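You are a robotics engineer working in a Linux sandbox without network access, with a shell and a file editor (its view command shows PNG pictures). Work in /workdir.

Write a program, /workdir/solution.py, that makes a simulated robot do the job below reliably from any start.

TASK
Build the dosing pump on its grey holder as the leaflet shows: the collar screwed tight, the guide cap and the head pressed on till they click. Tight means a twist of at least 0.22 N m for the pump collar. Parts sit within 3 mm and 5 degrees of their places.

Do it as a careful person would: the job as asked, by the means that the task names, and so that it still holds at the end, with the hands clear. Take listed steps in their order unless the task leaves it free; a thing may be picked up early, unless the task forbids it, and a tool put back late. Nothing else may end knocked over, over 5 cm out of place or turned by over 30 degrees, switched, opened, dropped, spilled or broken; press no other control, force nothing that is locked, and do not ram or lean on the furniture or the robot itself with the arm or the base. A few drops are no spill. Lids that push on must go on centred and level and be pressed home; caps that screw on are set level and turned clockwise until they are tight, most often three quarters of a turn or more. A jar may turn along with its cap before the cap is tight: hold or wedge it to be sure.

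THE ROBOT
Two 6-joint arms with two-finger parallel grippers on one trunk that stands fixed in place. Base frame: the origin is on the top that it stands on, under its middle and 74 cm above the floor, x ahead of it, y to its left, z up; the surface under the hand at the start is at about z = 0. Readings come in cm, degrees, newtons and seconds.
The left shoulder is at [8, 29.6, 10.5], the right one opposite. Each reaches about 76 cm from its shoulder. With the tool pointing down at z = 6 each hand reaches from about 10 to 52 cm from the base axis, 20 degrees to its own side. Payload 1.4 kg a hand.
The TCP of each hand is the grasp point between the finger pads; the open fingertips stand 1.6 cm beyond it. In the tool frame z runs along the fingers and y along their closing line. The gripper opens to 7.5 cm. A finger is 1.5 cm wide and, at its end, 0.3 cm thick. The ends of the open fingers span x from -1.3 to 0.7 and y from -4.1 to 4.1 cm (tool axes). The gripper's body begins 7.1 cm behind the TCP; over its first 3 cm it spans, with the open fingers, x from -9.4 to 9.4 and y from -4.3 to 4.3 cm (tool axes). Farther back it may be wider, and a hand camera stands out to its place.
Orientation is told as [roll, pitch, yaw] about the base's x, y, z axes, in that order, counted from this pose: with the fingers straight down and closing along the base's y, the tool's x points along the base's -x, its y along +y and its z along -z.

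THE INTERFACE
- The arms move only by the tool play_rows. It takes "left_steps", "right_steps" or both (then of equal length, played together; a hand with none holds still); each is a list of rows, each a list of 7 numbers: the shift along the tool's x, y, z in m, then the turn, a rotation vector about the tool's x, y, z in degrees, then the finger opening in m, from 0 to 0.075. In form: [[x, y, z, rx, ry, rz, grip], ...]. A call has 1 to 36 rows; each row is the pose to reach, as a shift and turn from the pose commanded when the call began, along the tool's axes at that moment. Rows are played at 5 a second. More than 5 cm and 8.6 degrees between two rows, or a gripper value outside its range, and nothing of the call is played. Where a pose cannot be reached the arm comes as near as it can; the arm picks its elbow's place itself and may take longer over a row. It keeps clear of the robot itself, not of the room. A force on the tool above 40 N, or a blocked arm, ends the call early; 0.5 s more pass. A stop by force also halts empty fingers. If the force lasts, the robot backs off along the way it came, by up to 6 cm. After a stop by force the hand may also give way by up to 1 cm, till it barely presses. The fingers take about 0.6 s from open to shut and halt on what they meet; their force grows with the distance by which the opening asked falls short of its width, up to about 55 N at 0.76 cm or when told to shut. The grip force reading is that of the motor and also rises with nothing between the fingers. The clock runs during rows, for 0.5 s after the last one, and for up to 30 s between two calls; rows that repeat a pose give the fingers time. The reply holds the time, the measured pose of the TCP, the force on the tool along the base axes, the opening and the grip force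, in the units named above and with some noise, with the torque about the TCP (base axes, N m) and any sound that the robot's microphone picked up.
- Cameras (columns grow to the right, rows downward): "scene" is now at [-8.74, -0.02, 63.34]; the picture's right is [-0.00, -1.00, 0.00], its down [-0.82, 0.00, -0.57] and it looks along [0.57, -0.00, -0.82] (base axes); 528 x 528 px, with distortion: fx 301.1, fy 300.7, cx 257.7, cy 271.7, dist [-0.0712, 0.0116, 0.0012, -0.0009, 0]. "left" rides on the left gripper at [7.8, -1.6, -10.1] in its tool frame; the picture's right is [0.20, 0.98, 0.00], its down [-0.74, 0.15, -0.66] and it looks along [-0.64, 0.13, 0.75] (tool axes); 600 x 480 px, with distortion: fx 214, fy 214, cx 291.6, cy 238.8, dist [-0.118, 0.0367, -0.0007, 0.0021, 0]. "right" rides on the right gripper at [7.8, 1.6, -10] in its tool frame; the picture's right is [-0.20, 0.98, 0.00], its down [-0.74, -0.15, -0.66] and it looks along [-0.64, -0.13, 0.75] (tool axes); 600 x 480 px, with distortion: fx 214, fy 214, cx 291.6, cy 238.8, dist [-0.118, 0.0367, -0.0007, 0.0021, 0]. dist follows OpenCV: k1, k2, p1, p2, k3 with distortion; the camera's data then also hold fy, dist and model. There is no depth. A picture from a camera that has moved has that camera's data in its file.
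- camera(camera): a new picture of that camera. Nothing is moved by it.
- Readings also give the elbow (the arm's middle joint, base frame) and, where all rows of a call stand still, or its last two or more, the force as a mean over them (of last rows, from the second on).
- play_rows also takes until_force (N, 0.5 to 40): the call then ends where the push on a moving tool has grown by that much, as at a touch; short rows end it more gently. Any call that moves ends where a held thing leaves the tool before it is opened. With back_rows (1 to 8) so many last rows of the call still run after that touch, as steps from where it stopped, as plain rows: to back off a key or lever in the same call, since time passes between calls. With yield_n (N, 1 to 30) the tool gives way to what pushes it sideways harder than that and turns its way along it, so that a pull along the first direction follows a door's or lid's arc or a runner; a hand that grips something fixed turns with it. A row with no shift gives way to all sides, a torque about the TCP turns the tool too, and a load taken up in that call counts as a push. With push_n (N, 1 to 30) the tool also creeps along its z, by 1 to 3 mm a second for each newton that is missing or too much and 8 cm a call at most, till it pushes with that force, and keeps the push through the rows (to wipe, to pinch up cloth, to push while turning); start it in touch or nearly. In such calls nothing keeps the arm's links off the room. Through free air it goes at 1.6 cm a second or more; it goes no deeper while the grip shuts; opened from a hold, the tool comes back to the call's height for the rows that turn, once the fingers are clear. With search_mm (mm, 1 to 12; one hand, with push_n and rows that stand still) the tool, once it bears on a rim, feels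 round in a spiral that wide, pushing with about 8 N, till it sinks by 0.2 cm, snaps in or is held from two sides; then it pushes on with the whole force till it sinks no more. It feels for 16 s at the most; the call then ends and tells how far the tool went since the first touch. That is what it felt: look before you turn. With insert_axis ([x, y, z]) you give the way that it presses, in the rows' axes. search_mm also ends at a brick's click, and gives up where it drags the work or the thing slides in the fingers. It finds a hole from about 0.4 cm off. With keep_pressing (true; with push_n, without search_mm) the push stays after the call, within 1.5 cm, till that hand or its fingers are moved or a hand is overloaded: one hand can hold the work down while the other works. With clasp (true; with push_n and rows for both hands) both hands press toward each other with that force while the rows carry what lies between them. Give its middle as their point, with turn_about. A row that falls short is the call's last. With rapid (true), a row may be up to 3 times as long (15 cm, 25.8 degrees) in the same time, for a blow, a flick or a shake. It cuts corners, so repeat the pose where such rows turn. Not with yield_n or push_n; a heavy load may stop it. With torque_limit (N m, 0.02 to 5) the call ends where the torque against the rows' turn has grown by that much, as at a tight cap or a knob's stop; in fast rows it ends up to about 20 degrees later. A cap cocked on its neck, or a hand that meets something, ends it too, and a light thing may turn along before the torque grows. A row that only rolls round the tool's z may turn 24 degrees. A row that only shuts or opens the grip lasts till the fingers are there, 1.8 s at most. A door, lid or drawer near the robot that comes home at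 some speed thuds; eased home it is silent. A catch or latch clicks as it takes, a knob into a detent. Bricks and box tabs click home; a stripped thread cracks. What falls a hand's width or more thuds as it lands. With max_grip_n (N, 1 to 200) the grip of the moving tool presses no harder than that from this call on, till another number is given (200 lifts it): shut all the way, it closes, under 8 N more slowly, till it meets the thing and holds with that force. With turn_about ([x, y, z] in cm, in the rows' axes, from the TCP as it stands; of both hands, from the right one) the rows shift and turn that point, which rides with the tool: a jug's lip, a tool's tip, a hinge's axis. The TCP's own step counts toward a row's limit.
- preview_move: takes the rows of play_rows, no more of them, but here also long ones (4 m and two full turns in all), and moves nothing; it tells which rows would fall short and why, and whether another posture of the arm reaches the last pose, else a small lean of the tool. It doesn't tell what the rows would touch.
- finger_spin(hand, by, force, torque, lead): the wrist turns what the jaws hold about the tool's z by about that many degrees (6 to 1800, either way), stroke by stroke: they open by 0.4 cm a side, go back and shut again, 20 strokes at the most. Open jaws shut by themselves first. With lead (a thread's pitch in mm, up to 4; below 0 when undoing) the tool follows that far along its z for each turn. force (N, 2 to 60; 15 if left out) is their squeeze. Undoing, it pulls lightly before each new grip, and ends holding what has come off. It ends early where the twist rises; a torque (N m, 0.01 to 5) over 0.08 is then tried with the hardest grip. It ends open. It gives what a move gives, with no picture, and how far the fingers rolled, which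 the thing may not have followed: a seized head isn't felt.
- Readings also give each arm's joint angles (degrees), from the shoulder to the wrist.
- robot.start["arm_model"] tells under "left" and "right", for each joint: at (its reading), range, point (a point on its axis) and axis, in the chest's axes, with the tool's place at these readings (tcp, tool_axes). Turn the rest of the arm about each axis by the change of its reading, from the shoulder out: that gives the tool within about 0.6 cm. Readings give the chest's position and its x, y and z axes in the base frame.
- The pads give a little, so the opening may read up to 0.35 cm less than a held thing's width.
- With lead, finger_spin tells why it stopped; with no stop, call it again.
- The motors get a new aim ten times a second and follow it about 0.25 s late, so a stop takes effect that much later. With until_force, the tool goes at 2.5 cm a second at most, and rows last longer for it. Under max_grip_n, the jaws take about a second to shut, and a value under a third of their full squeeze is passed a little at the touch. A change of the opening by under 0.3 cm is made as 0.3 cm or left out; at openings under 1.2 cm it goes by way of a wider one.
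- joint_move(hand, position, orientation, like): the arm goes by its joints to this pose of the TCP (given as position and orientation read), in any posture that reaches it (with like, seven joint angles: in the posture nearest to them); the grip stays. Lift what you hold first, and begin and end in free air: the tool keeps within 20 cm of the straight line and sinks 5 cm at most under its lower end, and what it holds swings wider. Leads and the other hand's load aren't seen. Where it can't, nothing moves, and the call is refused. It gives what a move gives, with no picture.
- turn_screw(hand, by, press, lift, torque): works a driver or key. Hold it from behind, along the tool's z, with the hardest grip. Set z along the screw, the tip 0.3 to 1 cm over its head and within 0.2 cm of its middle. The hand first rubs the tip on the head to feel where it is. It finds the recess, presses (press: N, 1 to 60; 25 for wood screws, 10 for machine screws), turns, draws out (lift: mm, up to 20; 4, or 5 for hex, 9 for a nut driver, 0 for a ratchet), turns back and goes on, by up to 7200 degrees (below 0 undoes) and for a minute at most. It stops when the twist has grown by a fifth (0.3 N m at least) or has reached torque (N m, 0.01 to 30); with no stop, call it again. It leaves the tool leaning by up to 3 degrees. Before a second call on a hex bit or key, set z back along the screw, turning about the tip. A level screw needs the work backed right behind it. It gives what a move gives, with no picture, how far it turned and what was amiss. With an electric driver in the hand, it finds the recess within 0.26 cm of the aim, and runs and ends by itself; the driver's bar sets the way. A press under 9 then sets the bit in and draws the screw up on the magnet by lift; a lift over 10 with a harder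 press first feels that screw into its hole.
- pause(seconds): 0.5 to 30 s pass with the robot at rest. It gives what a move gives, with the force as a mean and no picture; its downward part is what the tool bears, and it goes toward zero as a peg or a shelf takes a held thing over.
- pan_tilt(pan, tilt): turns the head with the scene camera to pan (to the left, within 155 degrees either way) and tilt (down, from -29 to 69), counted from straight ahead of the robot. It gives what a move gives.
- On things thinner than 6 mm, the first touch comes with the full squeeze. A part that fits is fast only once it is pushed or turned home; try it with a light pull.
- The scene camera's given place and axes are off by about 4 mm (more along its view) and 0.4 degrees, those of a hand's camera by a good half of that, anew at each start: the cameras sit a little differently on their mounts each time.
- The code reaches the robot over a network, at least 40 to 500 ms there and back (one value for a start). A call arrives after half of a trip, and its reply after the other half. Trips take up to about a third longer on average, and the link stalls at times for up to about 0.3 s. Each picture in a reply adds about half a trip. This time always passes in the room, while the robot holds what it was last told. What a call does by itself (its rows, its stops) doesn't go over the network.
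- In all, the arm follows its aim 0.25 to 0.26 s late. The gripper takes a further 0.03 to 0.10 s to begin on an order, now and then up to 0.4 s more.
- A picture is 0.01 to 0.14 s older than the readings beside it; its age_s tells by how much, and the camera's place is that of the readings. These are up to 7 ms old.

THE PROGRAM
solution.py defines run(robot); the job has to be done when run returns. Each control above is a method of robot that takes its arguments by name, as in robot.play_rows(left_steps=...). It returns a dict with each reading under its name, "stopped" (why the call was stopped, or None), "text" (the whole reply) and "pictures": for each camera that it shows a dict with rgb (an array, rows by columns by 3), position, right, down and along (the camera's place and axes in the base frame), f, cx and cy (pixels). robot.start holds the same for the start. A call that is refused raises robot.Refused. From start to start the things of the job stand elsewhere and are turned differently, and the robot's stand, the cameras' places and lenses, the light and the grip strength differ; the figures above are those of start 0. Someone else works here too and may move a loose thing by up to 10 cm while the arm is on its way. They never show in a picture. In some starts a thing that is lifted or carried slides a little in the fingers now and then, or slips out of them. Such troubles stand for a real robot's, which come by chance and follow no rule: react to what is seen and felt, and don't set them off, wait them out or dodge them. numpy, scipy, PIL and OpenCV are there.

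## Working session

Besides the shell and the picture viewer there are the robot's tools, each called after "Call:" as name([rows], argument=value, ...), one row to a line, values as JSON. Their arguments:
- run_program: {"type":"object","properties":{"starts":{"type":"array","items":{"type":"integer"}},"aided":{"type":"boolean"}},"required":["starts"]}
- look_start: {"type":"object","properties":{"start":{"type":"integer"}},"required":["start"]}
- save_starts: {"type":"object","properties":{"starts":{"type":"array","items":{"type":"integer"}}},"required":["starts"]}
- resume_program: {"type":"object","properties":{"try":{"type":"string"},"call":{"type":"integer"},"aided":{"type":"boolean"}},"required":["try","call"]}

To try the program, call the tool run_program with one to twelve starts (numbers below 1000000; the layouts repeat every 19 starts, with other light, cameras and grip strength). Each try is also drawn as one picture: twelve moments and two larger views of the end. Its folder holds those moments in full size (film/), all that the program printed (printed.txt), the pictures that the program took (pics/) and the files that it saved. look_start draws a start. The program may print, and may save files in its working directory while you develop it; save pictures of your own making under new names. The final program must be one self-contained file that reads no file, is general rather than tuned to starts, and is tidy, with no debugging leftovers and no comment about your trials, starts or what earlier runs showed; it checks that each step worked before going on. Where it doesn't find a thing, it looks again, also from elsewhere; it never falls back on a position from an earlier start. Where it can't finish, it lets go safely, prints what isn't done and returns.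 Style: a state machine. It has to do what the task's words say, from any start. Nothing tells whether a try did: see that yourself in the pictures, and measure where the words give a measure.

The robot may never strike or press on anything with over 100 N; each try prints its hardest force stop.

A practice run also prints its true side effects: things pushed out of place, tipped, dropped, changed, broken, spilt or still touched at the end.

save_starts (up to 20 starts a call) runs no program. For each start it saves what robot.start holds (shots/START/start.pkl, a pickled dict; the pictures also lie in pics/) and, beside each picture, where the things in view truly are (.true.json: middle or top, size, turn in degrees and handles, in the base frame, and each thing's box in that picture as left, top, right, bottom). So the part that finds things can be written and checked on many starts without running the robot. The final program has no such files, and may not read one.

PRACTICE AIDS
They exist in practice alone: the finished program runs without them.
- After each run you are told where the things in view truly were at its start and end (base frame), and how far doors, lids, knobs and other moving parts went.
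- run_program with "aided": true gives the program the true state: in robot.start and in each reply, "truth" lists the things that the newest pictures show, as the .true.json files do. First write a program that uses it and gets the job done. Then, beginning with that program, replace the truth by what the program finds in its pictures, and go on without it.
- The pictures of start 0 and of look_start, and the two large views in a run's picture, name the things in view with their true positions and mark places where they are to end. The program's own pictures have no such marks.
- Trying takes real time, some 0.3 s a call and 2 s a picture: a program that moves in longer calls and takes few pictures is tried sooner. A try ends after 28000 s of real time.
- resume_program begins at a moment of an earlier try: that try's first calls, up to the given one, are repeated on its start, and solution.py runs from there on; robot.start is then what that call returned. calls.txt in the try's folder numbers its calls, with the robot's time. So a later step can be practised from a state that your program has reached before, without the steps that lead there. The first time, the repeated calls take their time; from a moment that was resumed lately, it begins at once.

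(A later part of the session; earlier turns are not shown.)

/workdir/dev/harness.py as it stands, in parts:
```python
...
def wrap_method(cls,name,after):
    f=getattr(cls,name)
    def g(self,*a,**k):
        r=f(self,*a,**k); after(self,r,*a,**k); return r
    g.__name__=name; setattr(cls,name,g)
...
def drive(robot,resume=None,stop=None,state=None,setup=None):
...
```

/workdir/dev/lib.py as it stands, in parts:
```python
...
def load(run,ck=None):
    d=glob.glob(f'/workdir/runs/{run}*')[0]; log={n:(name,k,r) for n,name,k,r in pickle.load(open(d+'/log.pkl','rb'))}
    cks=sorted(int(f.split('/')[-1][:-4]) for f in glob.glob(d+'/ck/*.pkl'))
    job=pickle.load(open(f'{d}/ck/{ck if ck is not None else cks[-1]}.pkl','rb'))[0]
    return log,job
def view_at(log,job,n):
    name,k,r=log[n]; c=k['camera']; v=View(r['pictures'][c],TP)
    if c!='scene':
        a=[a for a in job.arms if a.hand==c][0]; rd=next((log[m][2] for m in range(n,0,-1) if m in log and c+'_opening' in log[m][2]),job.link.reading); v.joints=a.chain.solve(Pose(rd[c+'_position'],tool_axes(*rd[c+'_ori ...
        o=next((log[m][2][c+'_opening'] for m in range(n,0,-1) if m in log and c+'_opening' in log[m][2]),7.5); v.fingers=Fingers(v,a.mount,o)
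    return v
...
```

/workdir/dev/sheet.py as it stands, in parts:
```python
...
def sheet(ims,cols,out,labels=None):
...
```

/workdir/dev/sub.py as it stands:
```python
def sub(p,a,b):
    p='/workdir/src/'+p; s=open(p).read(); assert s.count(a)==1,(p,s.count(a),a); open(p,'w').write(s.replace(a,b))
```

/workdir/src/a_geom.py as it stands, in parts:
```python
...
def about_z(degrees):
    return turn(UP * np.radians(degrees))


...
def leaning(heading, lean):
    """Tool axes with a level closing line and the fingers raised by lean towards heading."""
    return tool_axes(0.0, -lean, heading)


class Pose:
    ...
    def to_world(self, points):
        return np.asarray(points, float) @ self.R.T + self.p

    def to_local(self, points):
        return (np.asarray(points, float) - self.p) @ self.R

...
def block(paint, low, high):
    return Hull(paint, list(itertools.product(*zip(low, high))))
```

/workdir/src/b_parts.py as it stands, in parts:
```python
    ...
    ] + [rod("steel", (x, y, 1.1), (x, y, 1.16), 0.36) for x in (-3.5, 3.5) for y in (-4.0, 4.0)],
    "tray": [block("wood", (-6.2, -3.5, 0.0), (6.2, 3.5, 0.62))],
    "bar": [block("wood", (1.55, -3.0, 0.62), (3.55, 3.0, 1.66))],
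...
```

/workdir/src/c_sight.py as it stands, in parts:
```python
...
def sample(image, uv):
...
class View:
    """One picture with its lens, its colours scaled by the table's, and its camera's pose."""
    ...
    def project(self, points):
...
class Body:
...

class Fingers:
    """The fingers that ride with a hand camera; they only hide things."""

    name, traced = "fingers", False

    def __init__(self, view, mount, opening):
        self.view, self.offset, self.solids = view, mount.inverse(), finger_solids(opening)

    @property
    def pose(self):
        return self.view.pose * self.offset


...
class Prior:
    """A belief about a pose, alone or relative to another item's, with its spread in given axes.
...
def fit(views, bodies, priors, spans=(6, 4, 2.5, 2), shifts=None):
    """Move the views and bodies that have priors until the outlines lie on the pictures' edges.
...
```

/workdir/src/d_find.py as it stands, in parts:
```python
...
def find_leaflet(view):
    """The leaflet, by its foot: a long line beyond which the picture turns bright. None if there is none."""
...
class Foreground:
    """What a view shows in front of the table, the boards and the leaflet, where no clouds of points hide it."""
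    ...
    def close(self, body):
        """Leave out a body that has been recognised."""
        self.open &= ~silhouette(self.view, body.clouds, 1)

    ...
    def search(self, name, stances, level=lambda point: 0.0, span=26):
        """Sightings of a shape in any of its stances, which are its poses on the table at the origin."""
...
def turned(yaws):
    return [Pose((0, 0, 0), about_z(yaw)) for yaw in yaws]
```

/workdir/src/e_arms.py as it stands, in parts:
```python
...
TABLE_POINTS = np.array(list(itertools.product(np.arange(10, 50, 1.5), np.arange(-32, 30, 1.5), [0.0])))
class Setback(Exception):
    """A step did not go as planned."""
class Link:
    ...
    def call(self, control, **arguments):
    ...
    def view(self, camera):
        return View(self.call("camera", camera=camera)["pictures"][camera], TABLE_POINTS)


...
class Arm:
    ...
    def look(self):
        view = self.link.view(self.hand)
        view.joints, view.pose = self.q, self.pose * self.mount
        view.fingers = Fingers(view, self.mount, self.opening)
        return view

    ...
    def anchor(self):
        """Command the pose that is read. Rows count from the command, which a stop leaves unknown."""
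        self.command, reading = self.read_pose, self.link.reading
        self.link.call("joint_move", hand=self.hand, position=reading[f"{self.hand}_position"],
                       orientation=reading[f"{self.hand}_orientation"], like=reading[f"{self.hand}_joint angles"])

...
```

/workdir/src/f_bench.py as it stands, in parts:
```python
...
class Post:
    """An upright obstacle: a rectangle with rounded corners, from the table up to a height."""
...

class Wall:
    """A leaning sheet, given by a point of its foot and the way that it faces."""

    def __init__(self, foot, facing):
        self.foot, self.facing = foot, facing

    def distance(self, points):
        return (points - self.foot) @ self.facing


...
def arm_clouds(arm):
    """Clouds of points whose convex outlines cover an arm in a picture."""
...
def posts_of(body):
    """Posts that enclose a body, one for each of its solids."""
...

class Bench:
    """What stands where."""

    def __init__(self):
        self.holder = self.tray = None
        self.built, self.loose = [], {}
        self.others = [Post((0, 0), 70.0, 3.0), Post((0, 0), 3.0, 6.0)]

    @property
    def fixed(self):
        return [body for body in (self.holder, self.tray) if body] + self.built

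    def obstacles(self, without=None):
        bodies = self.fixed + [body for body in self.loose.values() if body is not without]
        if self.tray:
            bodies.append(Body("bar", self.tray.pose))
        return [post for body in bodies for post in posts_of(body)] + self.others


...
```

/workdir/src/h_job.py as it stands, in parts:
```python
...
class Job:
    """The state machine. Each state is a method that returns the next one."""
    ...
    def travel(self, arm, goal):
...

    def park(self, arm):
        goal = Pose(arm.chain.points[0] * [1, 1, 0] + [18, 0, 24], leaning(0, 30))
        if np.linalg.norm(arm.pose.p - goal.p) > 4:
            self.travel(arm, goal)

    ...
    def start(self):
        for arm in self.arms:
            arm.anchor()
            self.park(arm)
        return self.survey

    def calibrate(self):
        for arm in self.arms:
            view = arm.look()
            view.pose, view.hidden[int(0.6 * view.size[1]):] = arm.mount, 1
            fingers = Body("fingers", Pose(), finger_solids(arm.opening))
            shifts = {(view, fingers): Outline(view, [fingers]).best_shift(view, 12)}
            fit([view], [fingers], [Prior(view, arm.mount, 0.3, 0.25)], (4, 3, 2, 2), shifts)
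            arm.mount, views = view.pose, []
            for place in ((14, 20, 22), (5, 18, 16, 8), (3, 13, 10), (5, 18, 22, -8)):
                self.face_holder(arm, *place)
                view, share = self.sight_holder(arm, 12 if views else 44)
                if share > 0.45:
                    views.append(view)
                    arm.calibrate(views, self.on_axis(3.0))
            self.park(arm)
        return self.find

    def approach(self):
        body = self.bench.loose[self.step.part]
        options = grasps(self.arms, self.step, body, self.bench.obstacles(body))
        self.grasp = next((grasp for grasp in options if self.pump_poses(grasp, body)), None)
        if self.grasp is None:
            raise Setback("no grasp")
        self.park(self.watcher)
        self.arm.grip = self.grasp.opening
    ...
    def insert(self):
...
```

```bash
cd /workdir && cat dev/lib.py dev/fs.py dev/lay.py dev/sheet.py
```

```text
import glob,sys,pickle,json
sys.path.insert(0,'/workdir/dev')
for _f in sorted(glob.glob('/workdir/src/*.py')): exec(compile(open(_f).read(),_f,'exec'))
from sheet import sheet,pics
np.set_printoptions(precision=2,suppress=True,linewidth=200)
TP=np.array([(x,y,0.) for x in np.arange(10,50,1.5) for y in np.arange(-32,30,1.5)])
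TN={'gasket':'gasket','pump barrel':'barrel','valve ball':'ball','ball cage':'cage','pump spring':'spring','piston':'piston','pump collar':'collar','guide cap':'cap','pump head':'head'}
def true_bodies(things):
    B={}
    for t in things:
        if t['name'] in TN:
            n=TN[t['name']]; p=np.array(t['centre'],float); p[2]=t['foot_top_z'][0] if n!='ball' else p[2]-.8
            R=about_z(t['yaw']) if n=='head' else np.eye(3)
            if n=='head': p-=R[:,0]*2.5
            B[n]=Body(n,Pose(p,R))
    return B
def overlay(view,bodies,zoom=3,box=None,span=2,pad=15):
    o=Outline(view,bodies); im=np.clip(view.colour*150,0,255).astype(np.uint8)
    if not len(o.uv): return im
    off,w=o.measure(view,span)
    if box is None: box=np.r_[np.maximum(o.uv.min(0)-pad,0),np.minimum(o.uv.max(0)+pad,view.size)].astype(int)
    if zoom>20: zoom=zoom/max(box[2]-box[0],box[3]-box[1])
    im=cv2.resize(im[box[1]:box[3],box[0]:box[2]],None,fx=zoom,fy=zoom,interpolation=cv2.INTER_CUBIC)
    for uv,n,d,k in zip(o.uv,o.normal,off,w):
        a=(uv-box[:2]+.5)*zoom-.5; b=(uv+n*d-box[:2]+.5)*zoom-.5
        cv2.circle(im,tuple((a*8).astype(int)),10,(0,255,0) if k>.12 and abs(d)<1 else (255,0,255),-1,cv2.LINE_AA,3)
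        if k>.12: cv2.line(im,tuple((a*8).astype(int)),tuple((b*8).astype(int)),(255,255,0),1,cv2.LINE_AA,3)
    return im[::-1,::-1] if view.f[0]<260 else im
def dims(views,bodies,span=2.5,acc=None,show=True):
    acc={} if acc is None else acc
    for v in views:
        o=Outline(v,bodies,1.5)
        if not len(o.uv): continue
        off,w=o.measure(v,span)
        for k in np.flatnonzero(w>.2):
            b=bodies[o.owner[k]]; s=b.solids[o.solid[k]]; F=b.pose*s.frame; L=F.to_local(o.points[k])
            if isinstance(s,Lathe):
                r=np.hypot(*L[:2]); on=np.abs(s.a-[r,L[2]]).max(1)<1e-6
                key=(b.name,int(o.solid[k]),'circ' if on.any() else 'side',round(r,2),round(L[2],2) if on.any() else -1)
                D=np.array([[L[0]/r,L[1]/r,0],[0,0,1]])@F.R.T
            elif isinstance(s,Hull): continue
            elif 0:
                e=[0 if abs(L[a]-s.ends[0,a])<1e-6 else 1 if abs(L[a]-s.ends[1,a])<1e-6 else -1 for a in range(3)]
                a=0 if e[0]>=0 else 1
                if e[2]<0: continue
                key=(b.name,int(o.solid[k]),'xy'[a],round(abs(L[a]),2),round(L[2],2)); D=np.array([np.eye(3)[a]*np.sign(L[a]),[0,0,1]])@F.R.T
            else:
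                key=(b.name,0,'ball',s.radius,-1); D=np.array([unit(L),[0,0,0]])@F.R.T
            J=(v.project(o.points[k]+1e-3*D)-o.uv[k])@o.normal[k]*1e3
            acc.setdefault(key,[]).append((J[0],J[1],off[k],w[k]))
    if show:
        for key in sorted(acc):
            A=np.array(acc[key])
            if len(A)<12: continue
            x=np.zeros(2)
            for _ in range(5):
                ww=A[:,3]/(1+((A[:,2]-A[:,:2]@x)/.5)**2); H=(A[:,:2].T*ww)@A[:,:2]+np.eye(2)*30
                x=np.linalg.solve(H,(A[:,:2].T*ww)@A[:,2])
            print(*key,len(A),'dr,dz',x,'sd',np.sqrt(np.diag(np.linalg.inv(H))))
    return acc
def tool_of(log,i,c):
    for j in range(i,-1,-1):
        r=log[j][2]
        if c+'_position' in r: return Pose(r[c+'_position'],tool_axes(*r[c+'_orientation'])),r
def load(run,ck=None):
    d=glob.glob(f'/workdir/runs/{run}*')[0]; log={n:(name,k,r) for n,name,k,r in pickle.load(open(d+'/log.pkl','rb'))}
    cks=sorted(int(f.split('/')[-1][:-4]) for f in glob.glob(d+'/ck/*.pkl'))
    job=pickle.load(open(f'{d}/ck/{ck if ck is not None else cks[-1]}.pkl','rb'))[0]
    return log,job
def view_at(log,job,n):
    name,k,r=log[n]; c=k['camera']; v=View(r['pictures'][c],TP)
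    if c!='scene':
        a=[a for a in job.arms if a.hand==c][0]; rd=next((log[m][2] for m in range(n,0,-1) if m in log and c+'_opening' in log[m][2]),job.link.reading); v.joints=a.chain.solve(Pose(rd[c+'_position'],tool_axes(*rd[c+'_orientation']))); v.pose=a.pose_at(v.joints)*a.mount
        o=next((log[m][2][c+'_opening'] for m in range(n,0,-1) if m in log and c+'_opening' in log[m][2]),7.5); v.fingers=Fingers(v,a.mount,o)
    return v
def raw(log,ns,out='/workdir/view/a.png',cols=3,box=None,zoom=1):
    ims=[]
    for n in ns:
        c=log[n][1]['camera']; im=log[n][2]['pictures'][c]['rgb']; im=im if c=='scene' else im[::-1,::-1]
        if box: im=im[box[1]:box[3],box[0]:box[2]]
        ims.append(cv2.resize(np.ascontiguousarray(im),None,fx=zoom,fy=zoom,interpolation=cv2.INTER_CUBIC))
    sheet(ims,cols,out,[f"{n} {log[n][1]['camera']}" for n in ns])
import sys,glob,cv2
from sheet import sheet
run,lo,hi=sys.argv[1],int(sys.argv[2]),int(sys.argv[3]); cols=int(sys.argv[4]) if len(sys.argv)>4 else 4
fs=[f for f in sorted(glob.glob(f'/workdir/runs/{run}*/fits/*.jpg')) if lo<=int(f.split('/')[-1][:4])<=hi]
ims=[cv2.imread(f)[...,::-1].copy() for f in fs]
for im,f in zip(ims,fs): cv2.putText(im,f.split('/')[-1][:-4],(3,im.shape[0]-6),0,.5,(255,255,0),2)
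sheet(ims,cols,'/workdir/view/a.png')
import json,pickle,numpy as np,cv2
names=['gasket','pump barrel','valve ball','ball cage','pump spring','piston','pump collar','guide cap','pump head','leaflet']
allnames=set()
for s in range(19):
    th={}
    for c in ['scene','left','right']:
        for t in json.load(open(f'shots/{s}/pics/000_{c}.true.json'))['things']:
            allnames.add(t['name'])
            if t['name']=='leaflet' and t['centre'][1]>40: continue
            th[t['name']]=t
    print(s,' | '.join(f"{n.split()[-1]} {th[n]['centre'][0]:.0f},{th[n]['centre'][1]:.0f}"+(f" y{th[n]['yaw']:.0f}" if n in('pump head','leaflet') else '') if n in th else n+' -' for n in names))
    print('    others',[(n,t['centre']) for n,t in th.items() if n not in names][:3], {n:(th[n]['size'],th[n]['tilt']) for n in names if n in th and s<2})
print(allnames)
ims=[]
for s in range(19):
    d=pickle.load(open(f'shots/{s}/start.pkl','rb'))
    ims.append(d['pictures']['scene']['rgb'][80:380,60:460])
ims.append(ims[0]*0)
for k in range(2):
    g=np.vstack([np.hstack(ims[k*10+r*4:k*10+r*4+4]) if len(ims[k*10+r*4:k*10+r*4+4])==4 else np.hstack(ims[-4:]) for r in range(3)])
    cv2.imwrite(f'view/lay{k}.png',g[...,::-1])
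import sys,pickle,cv2,numpy as np
def pics(run):
    log=pickle.load(open(f'/workdir/runs/{run}/log.pkl','rb'))
    return log,[(i,c,p) for i,(n,k,r) in enumerate(log) if n=='camera' for c,p in r['pictures'].items()]
def sheet(ims,cols,out,labels=None):
    ims=[np.ascontiguousarray(i) for i in ims]
    if labels:
        for im,l in zip(ims,labels): cv2.putText(im,str(l),(3,16),0,0.55,(255,255,0),2)
    h=max(i.shape[0] for i in ims);w=max(i.shape[1] for i in ims)
    ims=[cv2.copyMakeBorder(i,0,h-i.shape[0],0,w-i.shape[1],0) for i in ims]
    while len(ims)%cols: ims.append(ims[0]*0)
    cv2.imwrite(out,np.vstack([np.hstack(ims[r:r+cols]) for r in range(0,len(ims),cols)])[...,::-1])
```

View /workdir/start0/pics/000_scene.png

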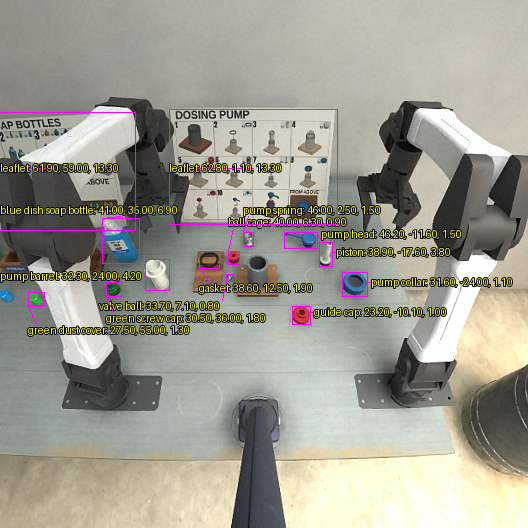

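```bash
cd /workdir/dev && ls ../runs && cat > t14.py <<'E'
from lib import *
log,job=load('014')
ns=[n for n in log if log[n][0]=='camera'][:14]
print([(n,log[n][1]) for n in ns]); print(job.bench.holder.pose.p,job.bench.tray.pose.p,job.bench.tray.pose.yaw)
ims=[]
for n in ns[2:6]+ns[7:11]:
    v=view_at(log,job,n)
    if log[n][1]['camera']=='scene': continue
    fit([v],[job.bench.holder,job.bench.tray,v.fingers],[Prior(v,v.pose,1.5,3)],(8,6,4,3,2,2))
    x,y=np.meshgrid(np.arange(8,-8,-.04),np.arange(6,-6,-.04),indexing='ij')
    P=job.bench.tray.pose.to_world(np.stack([x,y,0*x+.62],-1))
    im=np.clip(sample(v.colour,v.project(P))*150,0,255).astype(np.uint8).copy()
    for k in range(0,400,25): im[k,::4]=255
    for k in range(0,300,25): im[::4,k]=255
    ims.append(im)
sheet(ims,4,'/workdir/view/a.png')
E
python t14.py
```

```text
002_start1
003_start0
004_start0
005_start0
006_start0
007_start0
008_start4
009_start4
010_start4
011_start4
012_start4
013_start4
014_start4
015_start4
016_start4
017_start4
018_start4
019_start4
020_start4
[(3, {'camera': 'scene'}), (4, {'camera': 'left'}), (6, {'camera': 'left'}), (8, {'camera': 'left'}), (10, {'camera': 'left'}), (12, {'camera': 'left'}), (14, {'camera': 'right'}), (16, {'camera': 'right'}), (18, {'camera': 'right'}), (20, {'camera': 'right'}), (22, {'camera': 'right'}), (24, {'camera': 'scene'}), (26, {'camera': 'left'}), (28, {'camera': 'left'})]
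[32.79 -0.26  0.  ] [35.88 12.2  -0.  ] -0.24024948224889012
```

View /workdir/view/a.png

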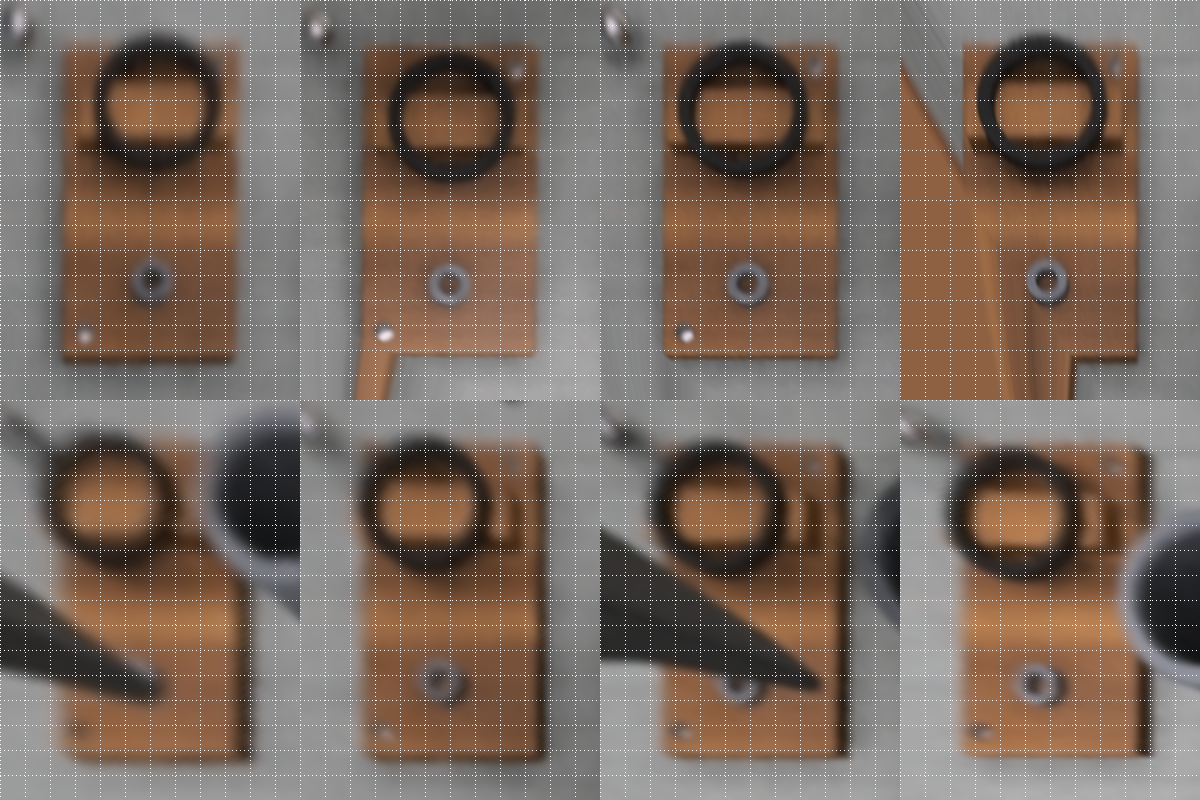

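```bash
cd /workdir/dev && cat sub.py && python - <<'E'
from sub import sub
S='/workdir/src/'
sub(S+'b_parts.py','''    "tray": [block("wood", (-6.2, -3.5, 0.0), (6.2, 3.5, 0.62))],''','''    "tray": [block("wood", (-6.2, -3.5, 0.0), (6.2, 3.5, 0.62)), rod("steel", (-3.35, 0, 0.62), (-3.35, 0, 0.8), 0.8)]
    + [rod("steel", (x, y, 0.62), (x, y, 0.68), 0.33) for x, y in ((-5.35, 2.65), (5.35, -2.65))],''')
sub(S+'c_sight.py','''class Fingers:
    """The fingers''','''class Fingers(Body):
    """The fingers''')
sub(S+'f_bench.py','''class Wall:
    """A leaning sheet, given by a point of its foot and the way that it faces."""

    def __init__(self, foot, facing):
        self.foot, self.facing = foot, facing

    def distance(self, points):
        return (points - self.foot) @ self.facing
''','''class Wall:
    """A body of one convex solid, as an obstacle."""

    def __init__(self, body):
        self.pose, self.planes = body.pose, body.solids[0].planes

    def distance(self, points):
        return (self.pose.to_local(points) @ self.planes[:, :3].T + self.planes[:, 3]).max(-1)
''')
sub(S+'f_bench.py','''        self.holder = self.tray = None
        self.built, self.loose = [], {}
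        self.others = [Post((0, 0), 70.0, 3.0), Post((0, 0), 3.0, 6.0)]
''','''        self.holder = self.tray = self.leaflet = None
        self.built, self.loose, self.strangers = [], {}, []
''')
sub(S+'f_bench.py','''        return [post for body in bodies for post in posts_of(body)] + self.others
''','''        walls = [Wall(self.leaflet)] if self.leaflet else []
        return [post for body in bodies for post in posts_of(body)] + self.strangers + walls + MAST

    def level(self, point):
        """The height of what a thing at this place lies on."""
        boards = [posts_of(body)[0] for body in (self.holder, self.tray, self.tray and Body("bar", self.tray.pose)) if body]
        return max([post.top for post in boards if post.distance(np.r_[point[:2], -9.0]) < 0.3], default=0.0)
''')
sub(S+'f_bench.py','''class Bench:
    """What stands where."""
''','''MAST = [Post((0, 0), 70.0, 3.0), Post((0, 0), 3.0, 6.0)]
MAST_CLOUD = np.array(list(itertools.product((-6, 6), (-6, 6), (0, 10))))


class Bench:
    """What stands where."""
''')
E
python - <<'E'
import json,numpy as np
for s in range(19):
    th={}
    for c in ['scene','left','right']:
        for t in json.load(open(f'/workdir/shots/{s}/pics/000_{c}.true.json'))['things']:
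            if t['name']=='leaflet' and t['centre'][1]>40: continue
            th[t['name']]=t
    L=th['leaflet']['centre']
    print(s,'leaf',L[:2],' '.join(f"{n.split()[-1]}({t['centre'][0]:.0f},{t['centre'][1]:.0f}"+(f" y{t['yaw']:.0f}" if 'head' in n else '')+")" for n,t in th.items() if n!='leaflet' and t['centre'][1]<45), th.get('valve ball',{}).get('centre',[0,0,0])[2])
E
```

```text
def sub(p,a,b):
    p='/workdir/src/'+p; s=open(p).read(); assert s.count(a)==1,(p,s.count(a),a); open(p,'w').write(s.replace(a,b))
0 leaf [62.8, 1.1] gasket(39,12) barrel(32,24) ball(34,7) cage(40,6) spring(46,2) piston(39,-18) collar(32,-24) cap(23,-10) head(46,-12 y69) bottle(41,35) cap(30,36) nozzle(28,42) 0.8
1 leaf [61.2, -12.0] gasket(40,12) barrel(18,1) ball(42,0) cage(28,19) spring(40,-27) piston(35,21) collar(18,-8) cap(17,-16) head(35,-14 y70) bottle(41,35) cap(30,36) nozzle(28,42) 0.8
2 leaf [61.2, -2.4] gasket(40,13) barrel(44,5) ball(24,23) cage(32,-10) spring(39,21) piston(32,-27) collar(40,-11) cap(41,-30) head(24,-19 y135) cap(30,36) bottle(41,35) nozzle(28,42) 0.8
3 leaf [56.9, -9.0] gasket(34,7) barrel(19,28) ball(34,24) cage(42,-4) spring(44,-11) piston(13,-7) collar(42,7) cap(26,-16) head(38,-23 y173) bottle(36,30) cap(26,31) nozzle(22,37) nozzle(24,43) 0.8
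4 leaf [62.0, -5.0] gasket(39,12) barrel(22,6) ball(43,18) cage(50,21) spring(23,-1) piston(47,4) collar(37,-26) cap(47,-26) head(38,-14 y24) bottle(41,35) cap(30,36) nozzle(28,42) 0.8
5 leaf [60.7, -0.7] gasket(39,12) barrel(27,22) ball(45,1) cage(19,10) spring(32,-12) piston(23,-27) collar(22,-10) cap(42,-11) head(44,-30 y120) bottle(41,35) cap(30,36) nozzle(28,42) 0.8
6 leaf [61.8, -7.1] gasket(39,8) barrel(36,14) ball(28,20) cage(21,4) spring(34,-27) piston(32,-34) collar(24,-20) cap(43,-19) head(16,-16 y-84) bottle(41,30) cap(30,31) nozzle(28,37) nozzle(28,43) 0.8
7 leaf [56.9, -9.0] gasket(34,8) barrel(11,-1) ball(28,24) cage(32,17) spring(35,-27) piston(42,13) collar(15,-11) cap(23,-18) head(39,-11 y170) bottle(36,30) cap(26,31) nozzle(22,37) nozzle(24,43) 0.8
8 leaf [60.8, -9.3] gasket(39,12) barrel(17,15) ball(46,5) cage(48,22) spring(30,-20) piston(24,2) collar(24,-12) cap(41,-10) head(39,-33 y-6) cap(30,36) bottle(41,35) nozzle(28,42) 0.8
9 leaf [62.7, 5.8] gasket(39,12) barrel(22,13) ball(44,-5) cage(43,4) spring(40,-30) piston(40,-22) collar(24,-17) cap(21,-2) head(38,-7 y66) cap(30,36) bottle(41,35) nozzle(28,42) 0.8
10 leaf [62.1, -5.6] gasket(38,13) barrel(47,8) ball(47,28) cage(35,24) spring(18,-19) piston(44,-4) collar(33,-13) cap(24,5) head(44,-22 y162) bottle(41,35) cap(30,36) nozzle(28,42) 0.8
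11 leaf [62.7, -10.1] gasket(39,8) barrel(24,7) ball(45,-9) cage(34,20) spring(48,12) piston(27,18) collar(31,-18) cap(22,-26) head(46,-26 y82) bottle(41,30) cap(30,31) nozzle(28,37) nozzle(28,43) 0.8
12 leaf [61.6, -3.7] gasket(39,12) barrel(46,5) ball(35,19) cage(24,17) spring(38,-28) piston(44,-1) collar(21,2) cap(43,-9) head(31,-19 y-90) bottle(41,35) cap(30,36) nozzle(28,42) 0.8
13 leaf [61.9, -4.0] gasket(38,12) barrel(46,2) ball(32,20) cage(32,22) spring(23,-4) piston(40,-26) collar(44,-11) cap(32,-28) head(27,-17 y-35) bottle(41,35) cap(30,36) nozzle(28,42) 0.8
14 leaf [61.7, -4.8] gasket(38,12) barrel(27,6) ball(23,18) cage(35,30) spring(47,4) piston(41,-12) collar(36,-21) cap(30,-28) head(19,3 y90) cap(30,36) bottle(41,35) nozzle(28,42) 0.8
15 leaf [60.4, -8.4] gasket(39,12) barrel(53,23) ball(44,8) cage(48,16) spring(43,-3) piston(40,-21) collar(22,10) cap(17,-16) head(34,-10 y82) bottle(41,35) cap(30,36) nozzle(28,42) 0.8
16 leaf [62.8, -9.2] gasket(38,8) barrel(36,17) ball(48,10) cage(47,6) spring(43,-14) piston(24,-13) collar(28,-30) cap(18,-2) head(9,-9 y148) bottle(41,30) cap(30,31) nozzle(28,37) nozzle(28,43) 0.8
17 leaf [63.1, -5.6] gasket(39,12) barrel(14,3) ball(49,-15) cage(44,-8) spring(22,-1) piston(50,8) collar(42,-16) cap(43,3) head(27,-15 y112) bottle(41,35) cap(30,36) nozzle(28,42) 0.8
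18 leaf [62.1, -7.6] gasket(38,12) barrel(30,25) ball(49,21) cage(14,12) spring(28,-9) piston(42,-9) collar(28,-18) cap(43,-2) head(42,-21 y126) bottle(41,35) cap(30,36) nozzle(28,42) 0.8Traceback (most recent call last):
  File "<stdin>", line 3, in <module>
  File "/workdir/dev/sub.py", line 2, in sub
    p='/workdir/src/'+p; s=open(p).read(); assert s.count(a)==1,(p,s.count(a),a); open(p,'w').write(s.replace(a,b))
                           ~~~~^^^
FileNotFoundError: [Errno 2] No such file or directory: '/workdir/src//workdir/src/b_parts.py'
```

```bash
cd /workdir/dev && python - <<'E'
from sub import sub
sub('b_parts.py','''    "tray": [block("wood", (-6.2, -3.5, 0.0), (6.2, 3.5, 0.62))],''','''    "tray": [block("wood", (-6.2, -3.5, 0.0), (6.2, 3.5, 0.62)), rod("steel", (-3.35, 0, 0.62), (-3.35, 0, 0.8), 0.8)]
    + [rod("steel", (x, y, 0.62), (x, y, 0.68), 0.33) for x, y in ((-5.35, 2.65), (5.35, -2.65))],''')
sub('c_sight.py','''class Fingers:
    """The fingers''','''class Fingers(Body):
    """The fingers''')
sub('f_bench.py','''class Wall:
    """A leaning sheet, given by a point of its foot and the way that it faces."""

    def __init__(self, foot, facing):
        self.foot, self.facing = foot, facing

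    def distance(self, points):
        return (points - self.foot) @ self.facing
''','''class Wall:
    """A body of one convex solid, as an obstacle."""

    def __init__(self, body):
        self.pose, self.planes = body.pose, body.solids[0].planes

    def distance(self, points):
        return (self.pose.to_local(points) @ self.planes[:, :3].T + self.planes[:, 3]).max(-1)
''')
sub('f_bench.py','''        self.holder = self.tray = None
        self.built, self.loose = [], {}
        self.others = [Post((0, 0), 70.0, 3.0), Post((0, 0), 3.0, 6.0)]
''','''        self.holder = self.tray = self.leaflet = None
        self.built, self.loose, self.strangers = [], {}, []
''')
sub('f_bench.py','''        return [post for body in bodies for post in posts_of(body)] + self.others
''','''        walls = [Wall(self.leaflet)] if self.leaflet else []
        return [post for body in bodies for post in posts_of(body)] + self.strangers + walls + MAST

    def level(self, point):
        """The height of what a thing at this place lies on."""
        boards = [posts_of(body)[0] for body in (self.holder, self.tray, self.tray and Body("bar", self.tray.pose)) if body]
        return max([post.top for post in boards if post.distance(np.r_[point[:2], -9.0]) < 0.3], default=0.0)
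''')
sub('f_bench.py','''class Bench:
    """What stands where."""
''','''MAST = [Post((0, 0), 70.0, 3.0), Post((0, 0), 3.0, 6.0)]
MAST_CLOUD = np.array(list(itertools.product((-6, 6), (-6, 6), (0, 10))))


class Bench:
    """What stands where."""
''')
sub('h_job.py','''    def park(self, arm):
        goal = Pose(arm.chain.points[0] * [1, 1, 0] + [18, 0, 24], leaning(0, 30))
        if np.linalg.norm(arm.pose.p - goal.p) > 4:
''','''    def park(self, arm, outwards=15.0):
        shoulder = arm.chain.points[0] * [1, 1, 0]
        heading = outwards * np.sign(shoulder[1])
        goal = Pose(shoulder + about_z(heading) @ [18, 0, 24], leaning(heading, 30))
        if np.linalg.norm(arm.pose.p - goal.p) > 3:
''')
sub('h_job.py','''            arm.anchor()
            self.park(arm)
        return self.survey
''','''            arm.anchor()
            self.park(arm, outwards=0.0)
            self.park(arm)
        return self.survey

    def foreground(self, view):
        """What a view shows besides the robot and the things that are fixed."""
        clouds, boards = [MAST_CLOUD], []
        for arm in self.arms:
            clouds += view.fingers.clouds if view.camera == arm.hand else arm_clouds(arm)
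        for body in self.bench.fixed:
            for solid, cloud in zip(body.solids, body.clouds):
                (boards if solid.paint == "wood" else clouds).append(cloud)
        return Foreground(view, clouds, boards, self.bench.leaflet.clouds if self.bench.leaflet else [])

    def survey(self):
        bench, view = self.bench, self.link.view("scene")
        bench.leaflet = find_leaflet(view)
        ground = self.foreground(view)
        for name in ("holder", "tray"):
            found = ground.search(name, turned([0]))
            if not found or found[0].score < 0.6:
                raise Setback(f"the {name} is not to be seen")
            setattr(bench, name, found[0].body)
            ground.close(found[0].body)
        fit([view], bench.fixed, [Prior(body, body.pose, (1, 1, 0.01), (0.01, 0.01, 3)) for body in bench.fixed], (4, 3, 2, 2))
        return self.calibrate
''')
sub('e_arms.py','''        return View(self.call("camera", camera=camera)["pictures"][camera], TABLE_POINTS)
''','''        view = View(self.call("camera", camera=camera)["pictures"][camera], TABLE_POINTS)
        view.camera = camera
        return view
''')
E
cat > /workdir/solution.py <<'E'
import sys
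sys.path.insert(0,'/workdir/dev')
from harness import *
def find(self):
    for a in self.arms:
        sh=a.chain.points[0]*[1,1,0]
        for inward in (10,55):
            h=-inward*np.sign(sh[1])
            self.travel(a,Pose(sh+about_z(h)@[18,0,19],leaning(h,8))); a.look()
        self.park(a)
    self.link.view('scene')
def run(robot):
    lib.Job.find=find
    wrap_method(lib.Arm,'calibrate',lambda s,r,*a:len(a[0])>3 and print('  cal',s.hand,s.offsets,s.base_shift,f'max {r:.1f}'))
    wrap_method(lib.Job,'sight_holder',lambda s,r,*a:print(f' {r[1]:.2f}',end=''))
    drive(robot)
E
```

```text
(no output)
```

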